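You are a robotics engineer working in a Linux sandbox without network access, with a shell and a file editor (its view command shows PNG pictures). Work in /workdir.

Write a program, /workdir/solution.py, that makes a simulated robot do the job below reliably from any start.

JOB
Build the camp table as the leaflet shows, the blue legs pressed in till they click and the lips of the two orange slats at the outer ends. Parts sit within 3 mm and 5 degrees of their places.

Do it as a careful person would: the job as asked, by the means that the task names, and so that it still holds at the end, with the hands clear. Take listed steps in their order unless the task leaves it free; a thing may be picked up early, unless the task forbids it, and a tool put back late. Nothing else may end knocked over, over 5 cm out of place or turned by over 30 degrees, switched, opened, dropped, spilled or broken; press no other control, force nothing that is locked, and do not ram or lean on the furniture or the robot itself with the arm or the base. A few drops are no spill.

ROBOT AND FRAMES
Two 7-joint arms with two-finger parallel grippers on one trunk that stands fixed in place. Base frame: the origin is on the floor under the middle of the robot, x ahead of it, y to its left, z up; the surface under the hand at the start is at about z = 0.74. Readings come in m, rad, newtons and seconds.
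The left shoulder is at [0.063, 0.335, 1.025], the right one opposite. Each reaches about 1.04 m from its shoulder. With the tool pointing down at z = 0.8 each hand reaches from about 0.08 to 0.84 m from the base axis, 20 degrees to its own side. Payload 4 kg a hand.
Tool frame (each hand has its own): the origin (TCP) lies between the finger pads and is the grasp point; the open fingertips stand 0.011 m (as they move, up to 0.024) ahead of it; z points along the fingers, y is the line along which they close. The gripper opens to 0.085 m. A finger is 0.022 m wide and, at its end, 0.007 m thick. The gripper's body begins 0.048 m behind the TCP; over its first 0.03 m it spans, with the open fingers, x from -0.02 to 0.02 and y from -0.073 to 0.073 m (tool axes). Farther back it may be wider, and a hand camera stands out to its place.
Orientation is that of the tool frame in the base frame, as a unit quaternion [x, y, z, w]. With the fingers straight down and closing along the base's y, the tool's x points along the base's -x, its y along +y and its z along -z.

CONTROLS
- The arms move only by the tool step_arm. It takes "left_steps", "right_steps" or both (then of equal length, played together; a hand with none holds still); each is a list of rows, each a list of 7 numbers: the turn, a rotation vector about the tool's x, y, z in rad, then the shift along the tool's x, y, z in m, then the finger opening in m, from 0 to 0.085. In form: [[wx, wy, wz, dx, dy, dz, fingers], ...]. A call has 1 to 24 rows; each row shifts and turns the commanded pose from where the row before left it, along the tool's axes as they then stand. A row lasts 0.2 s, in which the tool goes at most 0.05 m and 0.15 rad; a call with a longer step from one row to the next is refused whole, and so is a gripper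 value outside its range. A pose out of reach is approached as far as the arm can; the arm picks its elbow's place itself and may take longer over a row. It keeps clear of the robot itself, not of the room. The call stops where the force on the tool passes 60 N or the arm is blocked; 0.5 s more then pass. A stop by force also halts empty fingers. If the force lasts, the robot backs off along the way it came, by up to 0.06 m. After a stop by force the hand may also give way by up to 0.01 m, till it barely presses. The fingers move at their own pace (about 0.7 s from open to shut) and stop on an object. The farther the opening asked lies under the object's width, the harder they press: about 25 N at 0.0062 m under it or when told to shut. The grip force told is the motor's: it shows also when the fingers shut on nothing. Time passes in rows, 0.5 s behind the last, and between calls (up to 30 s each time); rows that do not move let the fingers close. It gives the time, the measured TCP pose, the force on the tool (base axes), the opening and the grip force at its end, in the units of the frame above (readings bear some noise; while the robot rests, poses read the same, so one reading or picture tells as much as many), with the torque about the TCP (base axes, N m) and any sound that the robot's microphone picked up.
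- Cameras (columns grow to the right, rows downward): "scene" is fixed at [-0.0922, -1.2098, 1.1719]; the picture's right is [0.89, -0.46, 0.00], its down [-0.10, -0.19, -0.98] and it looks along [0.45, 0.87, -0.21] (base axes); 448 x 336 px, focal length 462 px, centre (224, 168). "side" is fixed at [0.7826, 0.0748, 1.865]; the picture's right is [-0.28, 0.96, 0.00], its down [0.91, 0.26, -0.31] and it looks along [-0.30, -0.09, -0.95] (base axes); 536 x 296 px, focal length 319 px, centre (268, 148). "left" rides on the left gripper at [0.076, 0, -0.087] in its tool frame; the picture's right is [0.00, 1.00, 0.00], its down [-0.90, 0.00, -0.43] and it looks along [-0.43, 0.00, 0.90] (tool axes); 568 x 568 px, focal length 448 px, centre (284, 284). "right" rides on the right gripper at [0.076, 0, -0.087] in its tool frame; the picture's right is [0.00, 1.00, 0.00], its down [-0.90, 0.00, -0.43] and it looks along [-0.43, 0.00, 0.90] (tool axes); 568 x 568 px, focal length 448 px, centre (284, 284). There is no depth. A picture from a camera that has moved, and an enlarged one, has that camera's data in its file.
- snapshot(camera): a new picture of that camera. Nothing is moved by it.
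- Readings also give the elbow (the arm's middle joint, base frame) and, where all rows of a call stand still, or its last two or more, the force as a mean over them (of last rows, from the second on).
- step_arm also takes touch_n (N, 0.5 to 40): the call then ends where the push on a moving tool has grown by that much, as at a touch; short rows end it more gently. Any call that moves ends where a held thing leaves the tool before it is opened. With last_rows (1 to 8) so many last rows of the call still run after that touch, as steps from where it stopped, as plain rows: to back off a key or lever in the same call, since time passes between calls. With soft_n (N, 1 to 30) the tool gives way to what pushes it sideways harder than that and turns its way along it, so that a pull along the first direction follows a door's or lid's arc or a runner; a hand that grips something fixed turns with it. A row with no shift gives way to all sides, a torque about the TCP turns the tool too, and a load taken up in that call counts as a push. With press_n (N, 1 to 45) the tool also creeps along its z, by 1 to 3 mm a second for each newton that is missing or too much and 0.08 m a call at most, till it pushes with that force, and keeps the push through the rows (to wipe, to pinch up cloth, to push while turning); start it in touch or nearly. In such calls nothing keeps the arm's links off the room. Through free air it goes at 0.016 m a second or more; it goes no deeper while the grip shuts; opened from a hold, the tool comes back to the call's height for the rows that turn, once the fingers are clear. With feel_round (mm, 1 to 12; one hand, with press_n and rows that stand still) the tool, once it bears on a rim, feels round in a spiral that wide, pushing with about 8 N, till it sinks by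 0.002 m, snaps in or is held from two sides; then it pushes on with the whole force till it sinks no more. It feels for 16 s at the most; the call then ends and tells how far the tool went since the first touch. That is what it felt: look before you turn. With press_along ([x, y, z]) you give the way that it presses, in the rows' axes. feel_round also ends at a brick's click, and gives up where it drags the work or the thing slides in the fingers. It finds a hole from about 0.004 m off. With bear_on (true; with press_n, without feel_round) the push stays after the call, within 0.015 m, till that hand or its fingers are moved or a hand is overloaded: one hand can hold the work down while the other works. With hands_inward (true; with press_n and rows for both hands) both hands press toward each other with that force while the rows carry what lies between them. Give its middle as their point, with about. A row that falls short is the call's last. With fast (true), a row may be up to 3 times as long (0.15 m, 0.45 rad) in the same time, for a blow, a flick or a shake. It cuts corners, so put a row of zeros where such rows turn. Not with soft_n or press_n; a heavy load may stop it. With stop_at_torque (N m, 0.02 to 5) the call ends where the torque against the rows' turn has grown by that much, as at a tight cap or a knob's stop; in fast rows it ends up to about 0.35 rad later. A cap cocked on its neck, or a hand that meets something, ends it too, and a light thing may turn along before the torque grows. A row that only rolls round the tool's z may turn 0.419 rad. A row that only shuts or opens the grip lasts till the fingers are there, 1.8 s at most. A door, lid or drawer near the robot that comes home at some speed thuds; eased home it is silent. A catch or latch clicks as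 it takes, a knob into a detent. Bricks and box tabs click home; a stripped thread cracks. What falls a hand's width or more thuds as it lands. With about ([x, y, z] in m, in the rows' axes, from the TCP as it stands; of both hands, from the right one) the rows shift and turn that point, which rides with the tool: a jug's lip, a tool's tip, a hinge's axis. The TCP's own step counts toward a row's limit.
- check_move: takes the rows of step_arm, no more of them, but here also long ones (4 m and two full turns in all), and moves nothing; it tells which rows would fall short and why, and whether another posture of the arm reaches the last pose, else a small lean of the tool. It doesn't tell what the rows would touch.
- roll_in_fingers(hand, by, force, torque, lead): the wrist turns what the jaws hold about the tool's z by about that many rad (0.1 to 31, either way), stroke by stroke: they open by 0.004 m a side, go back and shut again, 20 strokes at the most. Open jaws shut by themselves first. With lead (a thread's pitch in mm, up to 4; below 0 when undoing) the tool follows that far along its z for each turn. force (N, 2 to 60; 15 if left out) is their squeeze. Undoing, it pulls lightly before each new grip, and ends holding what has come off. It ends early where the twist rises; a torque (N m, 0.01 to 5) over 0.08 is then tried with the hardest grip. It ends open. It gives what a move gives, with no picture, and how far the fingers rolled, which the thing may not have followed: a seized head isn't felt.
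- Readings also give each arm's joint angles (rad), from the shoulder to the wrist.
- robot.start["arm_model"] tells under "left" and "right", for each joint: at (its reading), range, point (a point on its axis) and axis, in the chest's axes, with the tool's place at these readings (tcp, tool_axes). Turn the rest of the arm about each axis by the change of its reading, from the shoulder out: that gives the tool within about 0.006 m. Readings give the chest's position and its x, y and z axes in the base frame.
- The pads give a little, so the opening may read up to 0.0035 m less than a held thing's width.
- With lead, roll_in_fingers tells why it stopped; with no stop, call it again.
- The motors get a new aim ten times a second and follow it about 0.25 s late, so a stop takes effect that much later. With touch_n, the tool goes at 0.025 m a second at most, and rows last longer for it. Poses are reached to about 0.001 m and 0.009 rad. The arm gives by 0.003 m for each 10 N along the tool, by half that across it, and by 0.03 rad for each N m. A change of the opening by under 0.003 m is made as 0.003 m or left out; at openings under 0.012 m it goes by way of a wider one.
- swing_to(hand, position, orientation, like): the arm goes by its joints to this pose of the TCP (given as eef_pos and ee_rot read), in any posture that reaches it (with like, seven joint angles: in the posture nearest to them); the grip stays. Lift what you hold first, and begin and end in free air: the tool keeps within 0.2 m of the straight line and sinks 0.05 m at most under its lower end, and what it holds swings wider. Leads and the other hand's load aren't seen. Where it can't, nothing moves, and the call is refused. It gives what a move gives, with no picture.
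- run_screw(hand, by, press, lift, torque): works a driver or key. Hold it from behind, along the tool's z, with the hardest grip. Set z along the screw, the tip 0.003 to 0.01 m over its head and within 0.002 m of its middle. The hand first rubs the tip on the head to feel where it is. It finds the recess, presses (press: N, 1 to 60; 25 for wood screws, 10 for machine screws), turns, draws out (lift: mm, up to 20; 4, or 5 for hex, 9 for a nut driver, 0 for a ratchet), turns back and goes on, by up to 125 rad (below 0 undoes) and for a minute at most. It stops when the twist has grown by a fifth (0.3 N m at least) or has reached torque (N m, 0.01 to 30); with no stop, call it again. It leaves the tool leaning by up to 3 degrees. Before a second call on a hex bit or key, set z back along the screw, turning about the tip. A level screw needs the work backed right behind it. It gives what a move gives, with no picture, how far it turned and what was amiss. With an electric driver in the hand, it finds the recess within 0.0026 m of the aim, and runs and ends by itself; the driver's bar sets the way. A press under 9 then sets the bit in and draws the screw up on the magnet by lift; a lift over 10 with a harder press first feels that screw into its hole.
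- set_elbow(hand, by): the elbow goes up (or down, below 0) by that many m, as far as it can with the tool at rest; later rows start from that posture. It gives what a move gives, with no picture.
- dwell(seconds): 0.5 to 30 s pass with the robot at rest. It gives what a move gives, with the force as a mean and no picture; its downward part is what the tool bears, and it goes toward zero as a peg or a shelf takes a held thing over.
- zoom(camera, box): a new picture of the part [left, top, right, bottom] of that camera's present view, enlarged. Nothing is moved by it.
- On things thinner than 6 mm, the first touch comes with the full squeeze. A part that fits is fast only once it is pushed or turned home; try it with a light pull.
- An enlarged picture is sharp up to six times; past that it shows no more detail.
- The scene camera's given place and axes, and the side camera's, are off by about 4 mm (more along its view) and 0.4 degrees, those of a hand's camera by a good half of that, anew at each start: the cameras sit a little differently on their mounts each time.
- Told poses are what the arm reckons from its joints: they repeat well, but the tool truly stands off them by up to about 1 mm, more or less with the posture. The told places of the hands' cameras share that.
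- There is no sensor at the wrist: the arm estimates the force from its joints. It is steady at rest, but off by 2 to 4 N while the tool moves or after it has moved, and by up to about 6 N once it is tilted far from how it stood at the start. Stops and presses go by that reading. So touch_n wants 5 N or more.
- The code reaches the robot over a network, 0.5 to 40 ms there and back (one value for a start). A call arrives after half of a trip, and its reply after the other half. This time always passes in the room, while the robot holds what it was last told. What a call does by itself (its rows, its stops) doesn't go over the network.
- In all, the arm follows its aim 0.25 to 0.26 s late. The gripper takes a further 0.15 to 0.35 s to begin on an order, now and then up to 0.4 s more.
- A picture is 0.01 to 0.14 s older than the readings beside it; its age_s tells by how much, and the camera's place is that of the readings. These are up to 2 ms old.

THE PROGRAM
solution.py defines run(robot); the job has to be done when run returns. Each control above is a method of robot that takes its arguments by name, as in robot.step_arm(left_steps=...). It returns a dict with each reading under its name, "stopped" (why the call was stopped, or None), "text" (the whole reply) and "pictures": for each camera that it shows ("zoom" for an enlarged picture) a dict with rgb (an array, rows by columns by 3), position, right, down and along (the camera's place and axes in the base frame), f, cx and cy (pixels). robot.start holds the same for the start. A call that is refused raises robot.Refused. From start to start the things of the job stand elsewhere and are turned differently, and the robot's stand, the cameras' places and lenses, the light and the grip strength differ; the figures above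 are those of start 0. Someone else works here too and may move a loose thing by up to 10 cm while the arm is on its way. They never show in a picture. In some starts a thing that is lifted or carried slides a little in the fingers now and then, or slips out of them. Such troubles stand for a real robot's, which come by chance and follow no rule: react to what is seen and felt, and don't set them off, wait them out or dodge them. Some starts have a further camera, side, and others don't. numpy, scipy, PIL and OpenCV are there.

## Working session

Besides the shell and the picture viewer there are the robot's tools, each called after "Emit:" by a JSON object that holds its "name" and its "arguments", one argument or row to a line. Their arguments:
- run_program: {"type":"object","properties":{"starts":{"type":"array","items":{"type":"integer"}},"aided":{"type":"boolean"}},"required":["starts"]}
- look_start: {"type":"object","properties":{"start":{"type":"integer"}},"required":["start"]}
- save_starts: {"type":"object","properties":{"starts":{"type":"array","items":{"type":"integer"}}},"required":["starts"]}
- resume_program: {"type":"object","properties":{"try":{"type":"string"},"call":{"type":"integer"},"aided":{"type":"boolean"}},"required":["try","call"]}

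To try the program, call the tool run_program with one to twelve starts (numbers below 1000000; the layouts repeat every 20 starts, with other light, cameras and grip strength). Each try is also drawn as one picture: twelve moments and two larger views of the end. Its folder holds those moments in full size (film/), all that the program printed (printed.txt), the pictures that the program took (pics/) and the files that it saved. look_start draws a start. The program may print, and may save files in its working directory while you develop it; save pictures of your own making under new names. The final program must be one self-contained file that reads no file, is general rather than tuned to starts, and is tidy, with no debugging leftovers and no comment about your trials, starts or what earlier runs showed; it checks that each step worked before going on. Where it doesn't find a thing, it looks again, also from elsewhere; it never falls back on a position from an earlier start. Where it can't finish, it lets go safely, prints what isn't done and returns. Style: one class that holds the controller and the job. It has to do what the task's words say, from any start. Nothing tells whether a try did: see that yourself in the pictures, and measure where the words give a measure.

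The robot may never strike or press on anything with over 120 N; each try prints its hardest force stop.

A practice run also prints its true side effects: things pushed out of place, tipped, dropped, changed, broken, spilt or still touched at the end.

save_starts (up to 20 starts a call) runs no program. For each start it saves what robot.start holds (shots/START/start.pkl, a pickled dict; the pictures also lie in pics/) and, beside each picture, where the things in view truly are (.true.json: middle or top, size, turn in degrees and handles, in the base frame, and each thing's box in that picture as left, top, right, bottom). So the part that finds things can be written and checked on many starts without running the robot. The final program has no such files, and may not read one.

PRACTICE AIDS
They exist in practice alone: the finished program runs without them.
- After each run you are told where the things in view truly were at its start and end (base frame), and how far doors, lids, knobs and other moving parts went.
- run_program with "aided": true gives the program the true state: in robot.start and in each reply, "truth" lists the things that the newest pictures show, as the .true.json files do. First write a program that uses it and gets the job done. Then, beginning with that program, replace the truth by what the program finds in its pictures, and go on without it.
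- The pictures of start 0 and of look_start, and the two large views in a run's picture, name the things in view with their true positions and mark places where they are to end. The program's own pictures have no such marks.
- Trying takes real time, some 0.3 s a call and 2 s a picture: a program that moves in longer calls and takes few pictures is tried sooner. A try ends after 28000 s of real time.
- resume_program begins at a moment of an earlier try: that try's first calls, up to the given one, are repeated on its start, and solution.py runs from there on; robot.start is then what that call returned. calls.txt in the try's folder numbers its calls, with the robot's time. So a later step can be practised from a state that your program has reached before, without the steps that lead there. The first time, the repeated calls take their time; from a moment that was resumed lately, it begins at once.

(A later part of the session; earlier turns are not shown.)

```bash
        part.pose = self.goal(key) @ same
        self.let_go(hand)
        if slat:
            self.press_on(hand, apply(self.goal(key), 0.006 * UP), 10)
        elif kind == "leg" and not clicked:
            self.press_on(hand, apply(self.goal(key), 0.097 * UP), 38, True)
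        self.confirm(hand, part, key)

    def withdraw(self):
        """Raises both hands off whatever they touch."""
        for hand in HANDS:
            self.aim[hand] = self.tool(hand)
            if self.aim[hand][2, 3] < self.table + 0.2:
                self.move(hand, within_reach(self.shoulder[hand], moved(self.aim[hand], 0.05 * UP)), 0.015)

    def open_slots(self):
        return [key for key, part in self.slots.items() if not part]

    def build(self):
        for hand in HANDS[::-1]:
            self.unwind(hand)
        self.explore()
        upset = False
        for _ in range(self.MOST_SETBACKS):
            try:
                if upset:
                    self.withdraw()
                    self.review()
                while self.open_slots():
                    self.fill(self.open_slots()[0])
                self.review()
                if not self.open_slots():
                    break
            except Setback as setback:
                print("setback:", setback)
                upset = True
        for hand in HANDS:
            self.park(hand)
        print("not done:", self.open_slots()) if self.open_slots() else print("the table is built")


def run(robot):
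    TableBuilder(robot).build()
'''
s=s.replace('''        score = blurred_best(places, score)
        self.site = shift(*score, self.mat.pose[2, 3] + 0.012) @ turn("z", yaw)
''','''        best = places[score > score.max() - 1e-4].mean(axis=0)
        self.site = shift(*best, self.mat.pose[2, 3] + 0.012) @ turn("z", yaw)
''')
open('src/d_builder.py','w').write(s)

s=open('src/c_plan.py').read()
s=s.replace('''class Setback''','''def parents(key):
    """The slots whose parts carry the part of this slot."""
    kind, index = key
    if kind == "spine":
        return []
    if kind == "skid":
        return [("spine", 0)]
    if kind == "leg":
        return [("skid", index[0])]
    if kind == "rail":
        return [("leg", (side, index)) for side in (-1, 1)]
    return [("rail", -1), ("rail", 1)]


class Setback''')
open('src/c_plan.py','w').write(s)

s=open('src/a_geometry.py').read()
s=s.replace('''RACK = make_shape([block(53, 34, (-14, -6))], spacing=40 * MM)
CUP = make_shape([block(28, 22, (-10, 0)), post(0, (0, 22), (13, 13))], spacing=40 * MM)''','''RACK = make_shape([block(53, 24, (0, 8))], spacing=40 * MM)
CUP = make_shape([block(28, 22, (0, 10)), post(0, (10, 28), (12, 12))], spacing=40 * MM)
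SITE = make_shape([block(148, 82, (-12, 12))], spacing=20 * MM)''')
s=s.replace('''    return make_shape(solids)


def skid''','''    return make_shape(solids)


def skid''')
open('src/a_geometry.py','w').write(s)

s=open('src/b_vision.py').read()
old=s[s.index('def paint_share'):s.index('# ---------------------------------------------------------------- searching')]
s=s.replace(old,'''def paint_share(things, views, others=()):
    """The share of the bodies' visible surface that shows their colours."""
    values = []
    for thing, view in itertools.product(things, views):
        shape = thing.shape
        skin, paints = shape.skin[:len(shape.paint):2], shape.paint[::2]
        seen = in_sight(view, apply(thing.pose, skin), [*things, *others, *view.cover])
        within = skin * ((0.4, 0.4, 1) if "blue" in paints else (0.97, 0.7, 0.8))
        for paint in set(paints[seen]):
            pixels = project(view, apply(thing.pose, within[seen & (paints == paint)]))[0]
            values.append(sample(view.paints[paint], pixels[:, None]).ravel())
    return float(np.concatenate(values).mean()) if values else 0.0


''')
old=s[s.index('def overlap'):]
s=s.replace(old,'''def share_within(points, thing):
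    """The share of the points that lie in a body's bounding box."""
    local, corners = apply(inverse(thing.pose), points), thing.shape.corners
    return ((local > corners.min(axis=0) - 3 * MM) & (local < corners.max(axis=0) + 3 * MM)).all(axis=1).mean()

''')
old=s[s.index('def in_sight'):s.index('def outline')]
s=s.replace(old,'''def in_sight(view, points, blockers):
    pixels = project(view, points)[0]
    seen = inside(view, pixels)
    for blocker in blockers:
        corners = project(view, apply(blocker.pose, blocker.shape.corners))[0]
        behind = seen & ((pixels > corners.min(axis=0)) & (pixels < corners.max(axis=0))).all(axis=1)
        if behind.any():
            seen[behind] = ~hidden(points[behind], view.eye, solids_of(blocker))
    return seen


''')
s=s.replace('''    seen = in_sight(view, points, [*bodies, *others, *view.cover])
''','''    seen = in_sight(view, points, [*bodies, *others, *view.cover])
''')
open('src/b_vision.py','w').write(s)
s=open('src/a_geometry.py').read()
old=s[s.index('def solids_of'):s.index('def gap')]
s=s.replace(old,'''def solids_of(thing):
    """The planes of a body's convex solids, and where each solid's planes begin."""
    groups = thing.shape.planes
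    return np.vstack(groups) @ inverse(thing.pose), np.cumsum([0] + [len(g) for g in groups[:-1]])


''')
open('src/a_geometry.py','w').write(s)
s=open('src/d_builder.py').read().replace('solids_of([thing])','solids_of(thing)')
s=s.replace('self.parts.remove(part)\n','self.forget(part)\n')
open('src/d_builder.py','w').write(s)
E
cat > tmp/d2.py <<'E'
import sys; sys.path.insert(0,'/workdir')
from vt import *
import pickle
def builder(d):
    st=pickle.load(open('/workdir/shots/%d/start.pkl'%(int(d.split('start')[1])%20),'rb'))
    b=TableBuilder(SimpleNamespace(start=st)); V=survey(d); b.survey=lambda l: list(V) if l is b.LOOKOUTS else (print('FURTHER') or [])
    return b,V
if __name__=='__main__':
  for d in sys.argv[1:] or RUNS:
    b,V=builder(d); t0=time.time(); R={}; m=b.measure; ALL=[]
    def mm(things,*a,**k):
        r=m(things,*a,**k); R[id(r.poses[0])]=r; ALL.append((things[0].kind,r)); return r
    b.measure=mm
    b.explore(); P=true_parts(d); b.choose_site()
    print(d,'t %.0f'%(time.time()-t0),'mat',b.mat.pose[:3,3],np.round(2*b.mat.shape.corners.max(0)[:2],3),'top %.4f'%b.mat.pose[2,3],'site',b.site[:2,3],'missing',[k for k in b.KIT if b.missing(k)])
    for k in b.KIT:
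        o=[]
        for p in b.loose(k):
            t=min([t for t in P if t.kind==k],key=lambda t:distance(t.pose,p.pose)); r=R[id(p.pose)]; e=(p.pose-t.pose)[:3,3]*1000
            o.append('(%.0f,%.0f,%.0f|%.0f/%d s%.2f p%.2f%s)'%(*e,np.degrees(np.arccos(min(1,p.pose[2,2]))),t.tilt,r.share,r.paint,' lip%+.0f'%p.pose[1,1] if k=='orange' else ''))
        F=[r for kk,r in ALL if kk==k and min(distance(t.pose,r.poses[0]) for t in P if t.kind==k)>.015]
        w=max(F,key=lambda r:r.share*r.paint) if F else None
        print('   ',k,*o,'| false: s%.2f p%.2f n%d'%(w.share,w.paint,w.count) if w else '')
E
python3 tmp/d2.py 010_start42 010_start43 010_start45
```

```text
FURTHER
010_start42 t 33 mat [0.491 0.011 0.755] [0.333 0.882] top 0.7553 site [0.45  0.023] missing ['leg']
    bamboo (0,-1,-0|0/0 s0.76 p0.94) (-1,-1,5|0/0 s0.67 p0.98) (1,-1,1|0/0 s0.88 p0.71) (-1,-1,4|0/0 s0.64 p0.95) (1,-0,0|1/0 s0.77 p0.56) | false: s0.42 p0.91 n469
    orange (-2,-1,1|177/0 s0.87 p1.00 lip-1) (1,-1,0|0/0 s0.61 p0.76 lip-1) | false: s0.32 p0.63 n271
    leg (-3,0,1|0/0 s0.49 p0.73) (-2,-0,1|0/0 s0.47 p0.61) | false: s0.22 p0.50 n462
    rail (-426,-321,1|180/0 s0.63 p1.00) (1,-1,0|0/0 s0.58 p0.87) | false: s0.63 p1.00 n147
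    spine (-0,-1,3|0/0 s0.52 p0.92) | false: s0.29 p0.91 n2104
    skid (-44,-271,12|90/0 s0.33 p0.74) (200,239,2|90/0 s0.56 p0.83) | false: s0.56 p0.83 n584
FURTHER
010_start43 t 28 mat [0.586 0.133 0.757] [0.36  0.939] top 0.7570 site [0.504 0.111] missing ['bamboo', 'leg']
    bamboo (-1,1,1|0/0 s0.90 p0.70) (-1,1,4|0/0 s0.57 p0.86) (-1,0,2|0/0 s0.57 p0.86) (223,-38,-8|0/0 s0.32 p0.92) | false: s0.32 p0.92 n349
    orange (-1,-1,2|171/0 s0.77 p0.52 lip-1) (-1,2,5|0/0 s0.59 p0.55 lip-1) | false: s0.32 p0.63 n272
    leg (-3,3,-0|0/0 s0.62 p0.56) (-4,3,1|1/0 s0.56 p0.56) | false: s0.22 p0.30 n396
    rail (-1,0,1|0/0 s0.70 p0.80) (-6,-3,0|80/90 s0.42 p0.86) | false: s0.44 p0.95 n434
    spine (-1,0,1|1/0 s0.59 p0.92) | false: s0.25 p0.55 n622
    skid (-1,1,-1|6/7 s0.68 p0.77) (-4,1,1|6/6 s0.56 p0.69) | false: s0.24 p0.54 n392
FURTHER
010_start45 t 24 mat [0.505 0.091 0.754] [0.33  0.882] top 0.7539 site [0.45  0.099] missing ['leg']
    bamboo (-3,-1,-0|0/0 s0.88 p1.00) (-3,-0,-1|0/0 s0.71 p0.95) (-3,-0,-3|0/0 s0.69 p0.96) (-3,-0,-3|0/0 s0.66 p0.99) (-3,-0,-1|0/0 s0.70 p0.92) | false: s0.37 p1.00 n236
    orange (-2,-2,4|170/0 s0.73 p0.89 lip-1) (-3,-0,-1|0/0 s0.63 p0.96 lip-1) 
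    leg (-3,-0,-0|1/0 s0.53 p0.60) (-2,-1,1|0/0 s0.52 p0.58) (-2,0,-1|0/0 s0.50 p0.57) | false: s0.27 p0.52 n439
    rail (-3,0,-0|1/0 s0.62 p0.83) (-3,0,-1|1/0 s0.63 p0.78) | false: s0.26 p0.80 n551
    spine (-3,0,1|1/0 s0.56 p0.92) | false: s0.31 p0.62 n1036
    skid (-3,-1,-0|10/10 s0.66 p0.95) (-3,0,-3|0/0 s0.48 p0.80) | false: s0.24 p0.53 n416
```

```bash
cd /workdir; ls; wc -l src/*.py
```

```text
dev.py
mont.py
pics
runs
shots
solution.py
src
start0
t1.py
t2.py
t3.py
t_base.py
tmp
truth.py
vt.py
  288 src/a_geometry.py
  336 src/b_vision.py
  163 src/c_plan.py
  958 src/d_builder.py
 1745 total
```

```bash
cd /workdir; cat src/a_geometry.py
```

```text
"""Builds the camp table with two arms, guided by the two hand cameras.

Every part is a small 3-D model whose edges are fitted to the pictures. Poses
are 4 x 4 matrices in the base frame; lengths are in metres.
"""
import itertools
from functools import lru_cache
from types import SimpleNamespace

import cv2
import numpy as np
from scipy import ndimage
from scipy.spatial import ConvexHull
from scipy.spatial.transform import Rotation

HANDS = ("left", "right")
UP = np.array([0.0, 0.0, 1.0])
DEG = np.pi / 180
MM = 0.001

# Measures of the kit.
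SKID_AT = 0.105          # skid from the spine's middle
SOCKET_AT = 0.070        # socket from the skid's middle
PEG_PITCH = 0.042
LEG_FOOT = -0.008        # a clicked leg's foot over the skid's axis
RAIL_OVER_FOOT = 0.089   # a seated rail's axis over the leg's foot
SLAT_OVER_RAIL = 0.015
MAT_THICKNESS = 0.015
RACK_HEIGHT = 0.008      # a stored slat's underside over the mat
CUP_HEIGHT = 0.010       # a stored leg's foot over the mat


# ---------------------------------------------------------------- poses

def shift(x=0.0, y=0.0, z=0.0):
    pose = np.eye(4)
    pose[:3, 3] = x, y, z
    return pose


def turn(axis, angle):
    pose = np.eye(4)
    pose[:3, :3] = Rotation.from_euler(axis, angle).as_matrix()
    return pose


def nudge(delta):
    """The pose of a shift and a rotation vector."""
    pose = shift(*delta[:3])
    pose[:3, :3] = Rotation.from_rotvec(delta[3:]).as_matrix()
    return pose


def inverse(pose):
    return np.linalg.inv(pose)


def apply(pose, points):
    return points @ pose[:3, :3].T + pose[:3, 3]


def moved(pose, offset):
    return shift(*offset) @ pose


def unit(vectors):
    return vectors / (np.linalg.norm(vectors, axis=-1, keepdims=True) + 1e-12)


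def wrap(angle, period=2 * np.pi):
    return (angle + period / 2) % period - period / 2


def heading(pose):
    return np.arctan2(pose[1, 0], pose[0, 0])


def distance(a, b):
    return np.linalg.norm(a[:3, 3] - b[:3, 3])


def angle_between(a, b):
    return Rotation.from_matrix(a[:3, :3].T @ b[:3, :3]).magnitude()


def level(pose):
    """The upright frame with the same place and heading."""
    return shift(*pose[:3, 3]) @ turn("z", heading(pose))


def pointing_down(place, yaw, lean=0.0):
    """A tool pose with its camera toward yaw, the fingers leaning that way."""
    return shift(*place) @ turn("z", yaw) @ turn("y", -lean) @ turn("x", np.pi)


# ---------------------------------------------------------------- shapes

def block(x, y, z, paint="plain"):
    """A box, from its (low, high) ranges or half sizes."""
    spans = [np.sort(s) if np.ndim(s) else (-s, s) for s in (x, y, z)]
    corners = np.array(list(itertools.product(*spans))) * MM
    edges = [(a, b) for a, b in itertools.combinations(corners, 2) if np.sum(a != b) == 1]
    return SimpleNamespace(corners=corners, edges=edges, rings=[], cones=[], paint=paint)


def post(x, z, radii, paint="plain"):
    """An upright cylinder or cone."""
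    rings = [np.array([x, height, radius]) * MM for height, radius in zip(z, radii)]
    corners = np.vstack([ring_points(ring, 12)[0] for ring in rings])
    return SimpleNamespace(corners=corners, edges=[], rings=rings, cones=[rings], paint=paint)


def hull(corners, edges=()):
    corners = np.array(corners, float) * MM
    return SimpleNamespace(corners=corners, edges=[corners[list(e)] for e in edges],
                           rings=[], cones=[], paint="plain")


def ring_points(ring, count):
    x, z, radius = ring
    a = (np.arange(count) + 0.5) * 2 * np.pi / count
    zero = np.zeros(count)
    return (np.c_[x + radius * np.cos(a), radius * np.sin(a), zero + z],
            np.c_[-np.sin(a), np.cos(a), zero])


def line_points(a, b, spacing=1.5 * MM, most=40):
    count = int(np.clip(np.linalg.norm(b - a) / spacing, 3, most))
    along = (np.arange(count)[:, None] + 0.5) / count
    return a + along * (b - a), np.tile(unit(b - a), (count, 1))


def skin_points(surface, spacing):
    """Points spread over a convex hull's triangles."""
    points = []
    for a, b, c in surface.points[surface.simplices]:
        n = int(max(np.linalg.norm(d) for d in (a - b, b - c, c - a)) / spacing) + 1
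        points += [(i * a + j * b + (n - i - j) * c) / n
                   for i in range(n + 1) for j in range(n + 1 - i)]
    points = np.array(points)
    return points[np.unique(np.round(points / (0.6 * spacing)), axis=0, return_index=True)[1]]


def make_shape(solids, rims=(), lines=(), spacing=5 * MM):
    """Joins convex solids, the rims of round holes and further lines into a model."""
    hulls = [ConvexHull(s.corners) for s in solids]
    rings = [r for s in solids for r in s.rings] + [np.array(r) * MM for r in rims]
    edges = [e for s in solids for e in s.edges] + [np.array(e) * MM for e in lines]
    samples = [line_points(a, b) for a, b in edges]
    samples += [ring_points(r, int(np.clip(r[2] / (0.25 * MM), 10, 32))) for r in rings]
    samples = samples or [(np.zeros((0, 3)), np.zeros((0, 3)))]
    skins = [skin_points(h, spacing) for h in hulls]
    corners = np.vstack([s.corners for s in solids])
    return SimpleNamespace(
        planes=[np.unique(np.round(h.equations, 6), axis=0) for h in hulls],
        points=np.vstack([p for p, _ in samples]), tangents=np.vstack([t for _, t in samples]),
        cones=[c for s in solids for c in s.cones], corners=corners,
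        solids=[s.corners for s in solids],
        skin=np.vstack(skins + [corners]), radius=np.linalg.norm(corners, axis=1).max(),
        paint=np.concatenate([[s.paint] * len(k) for s, k in zip(solids, skins)]))


def spine_shape():
    solids = [block(24.6, 21.6, 11.6)]
    for side in (-1, 1):
        solids += [block((side * 24.6, side * 94), 8.8, 8.8),
                   block((side * 94, side * 114.5), 6, 6)]
    return make_shape(solids)


def skid_shape():
    solids, rims, mouth = [block(14, 11, 12)], [], []
    for side in (-1, 1):
        solids += [block((side * 14, side * 62), 8.8, (-11.8, 9.8)),
                   post(side * 70, (-12, 12), (12, 12))]
        rims.append((side * 70, 12, 8.5))
        square = [(x, side * 11, z) for x, z in ((-7.5, -7.5), (7.5, -7.5), (7.5, 7.5), (-7.5, 7.5))]
        mouth += [(square[i - 1], square[i]) for i in range(4)]
    return make_shape(solids, rims, mouth)


def leg_shape():
    return make_shape([post(0, (0, 74), (7, 7), "blue"), post(0, (74, 80), (7.5, 7.5)),
                       post(0, (80, 92), (5, 5)), post(0, (92, 97), (5, 2.8))])


def rail_shape():
    solids = [block(146, 9, 9)]
    for x in range(-126, 127, 42):
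        solids += [post(x, (9, 16.5), (4.1, 4.1)), post(x, (16.5, 21), (4.1, 2.2))]
    return make_shape(solids, [(x, z, 5.4) for x in (-105, 105) for z in (-9, 9)])


def slat_shape(paint, lip):
    solids = [block(95, 19, 6, paint)] + [block(95, (14, 19), (6, 15), paint)] * lip
    return make_shape(solids, [(x, z, 4.6) for x in (-70, 70) for z in (-6, 6)])


def fingertip(opening):
    """How far the fingertips stand ahead of the TCP."""
    return np.sqrt(0.05715 ** 2 - (opening / 2 - 0.0049) ** 2) - 0.0327


def pads(opening_mm):
    """The two pads with their rounded ends, and those of their edges that show well."""
    h, t = opening_mm / 2, fingertip(opening_mm * MM) / MM
    w, r, rear, end = 10.9, 4.9, t - 37.5, t - 0.2
    corner = [(w - r + r * np.cos(a), end - r + r * np.sin(a)) for a in (0, 0.6, 1.1, np.pi / 2)]
    section = [(side * x, z) for side in (-1, 1) for x, z in [(w, rear)] + corner]
    solids, lines = [], []
    for side in (-1, 1):
        face, rubber, back = side * h, side * (h + 1.5), side * (h + 6.6)
        solids.append(hull([(x, y, z) for x, z in section for y in (face, back)]))
        lines += [((x, y, rear), (x, y, end - r))
                  for x, y in ((-w, face), (w, face), (w, rubber), (w, back))]
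        lines += [((r - w, face, end), (w - r, face, end)), ((-w, face, rear), (w, face, rear))]
        lines += [((x, face, z), (x, back, z)) for x, z in ((w, rear), corner[1])]
    return solids, lines


def fingers(opening_mm):
    h, t = opening_mm / 2, fingertip(opening_mm * MM) / MM
    sections = [(11, [(h + 6, t - 4), (h + 13.5, t - 6), (h + 20, t - 40), (h + 6, t - 40)]),
                (14, [(h, t - 37), (h + 19, t - 32), (h + 30, t - 47), (h + 2, t - 66)]),
                (20, [(h + 1, t - 52), (h + 26, t - 42), (62 + h / 4, -70), (62 + h / 4, -97),
                      (min(h + 1, 20), -97)])]
    return pads(opening_mm)[0] + [
        hull([(x, side * y, z) for x in (-half_width, half_width) for y, z in section])
        for side in (-1, 1) for half_width, section in sections]


def pads_shape(opening_mm):
    solids, lines = pads(opening_mm)
    return make_shape(solids, lines=lines)


@lru_cache(maxsize=None)
def fingers_shape(opening_mm):
    return make_shape(fingers(opening_mm), spacing=50 * MM)


@lru_cache(maxsize=None)
def hand_shape(opening_mm):
    """The gripper with its camera and wrist, in the tool's frame."""
    return make_shape(fingers(opening_mm) + [
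        block(20, 40, (-100, -48)), block((-55, 40), 38, (-125, -85)),
        block((40, 98), 14, (-122, -85)), block((-40, 78), 46, (-180, -125)),
        block(44, 44, (-310, -180))], spacing=7 * MM)


SHAPES = {"spine": spine_shape(), "skid": skid_shape(), "leg": leg_shape(), "rail": rail_shape(),
          "bamboo": slat_shape("bamboo", 0), "orange": slat_shape("orange", 1)}
LEAFLET = make_shape(
    [hull([(x, y, z) for y in (-210, 210) for x, z in ((0, 4), (150, 266), (192, 0))],
          [(0, 1), (3, 4), (0, 3), (1, 4)])], spacing=40 * MM)
RACK = make_shape([block(53, 24, (0, 8))], spacing=40 * MM)
CUP = make_shape([block(28, 22, (0, 10)), post(0, (10, 28), (12, 12))], spacing=40 * MM)
SITE = make_shape([block(148, 82, (-12, 12))], spacing=20 * MM)


def body(shape, pose):
    return SimpleNamespace(shape=shape, pose=pose)


def solids_of(thing):
    """The planes of a body's convex solids, and where each solid's planes begin."""
    groups = thing.shape.planes
    return np.vstack(groups) @ inverse(thing.pose), np.cumsum([0] + [len(g) for g in groups[:-1]])


def gap(points, solids):
    """A lower bound of the distance from the points to the solids."""
    planes, starts = solids
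    depth = points @ planes[:, :3].T + planes[:, 3]
    return np.maximum.reduceat(depth, starts, axis=1).min()


def hidden(points, eye, solids):
    """Which points the solids hide from the eye."""
    planes, starts = solids
    here = points @ planes[:, :3].T + planes[:, 3] + 0.3 * MM
    there = planes[:, :3] @ eye + planes[:, 3] + 0.3 * MM
    cross = here / (here - there + 1e-12)
    enter = np.where(here > 0, np.where(there > 0, 2.0, cross), 0.0)
    leave = np.where((here <= 0) & (there > 0), cross, 1.0)
    return (np.maximum.reduceat(enter, starts, axis=1)
            < np.minimum.reduceat(leave, starts, axis=1)).any(axis=1)
```

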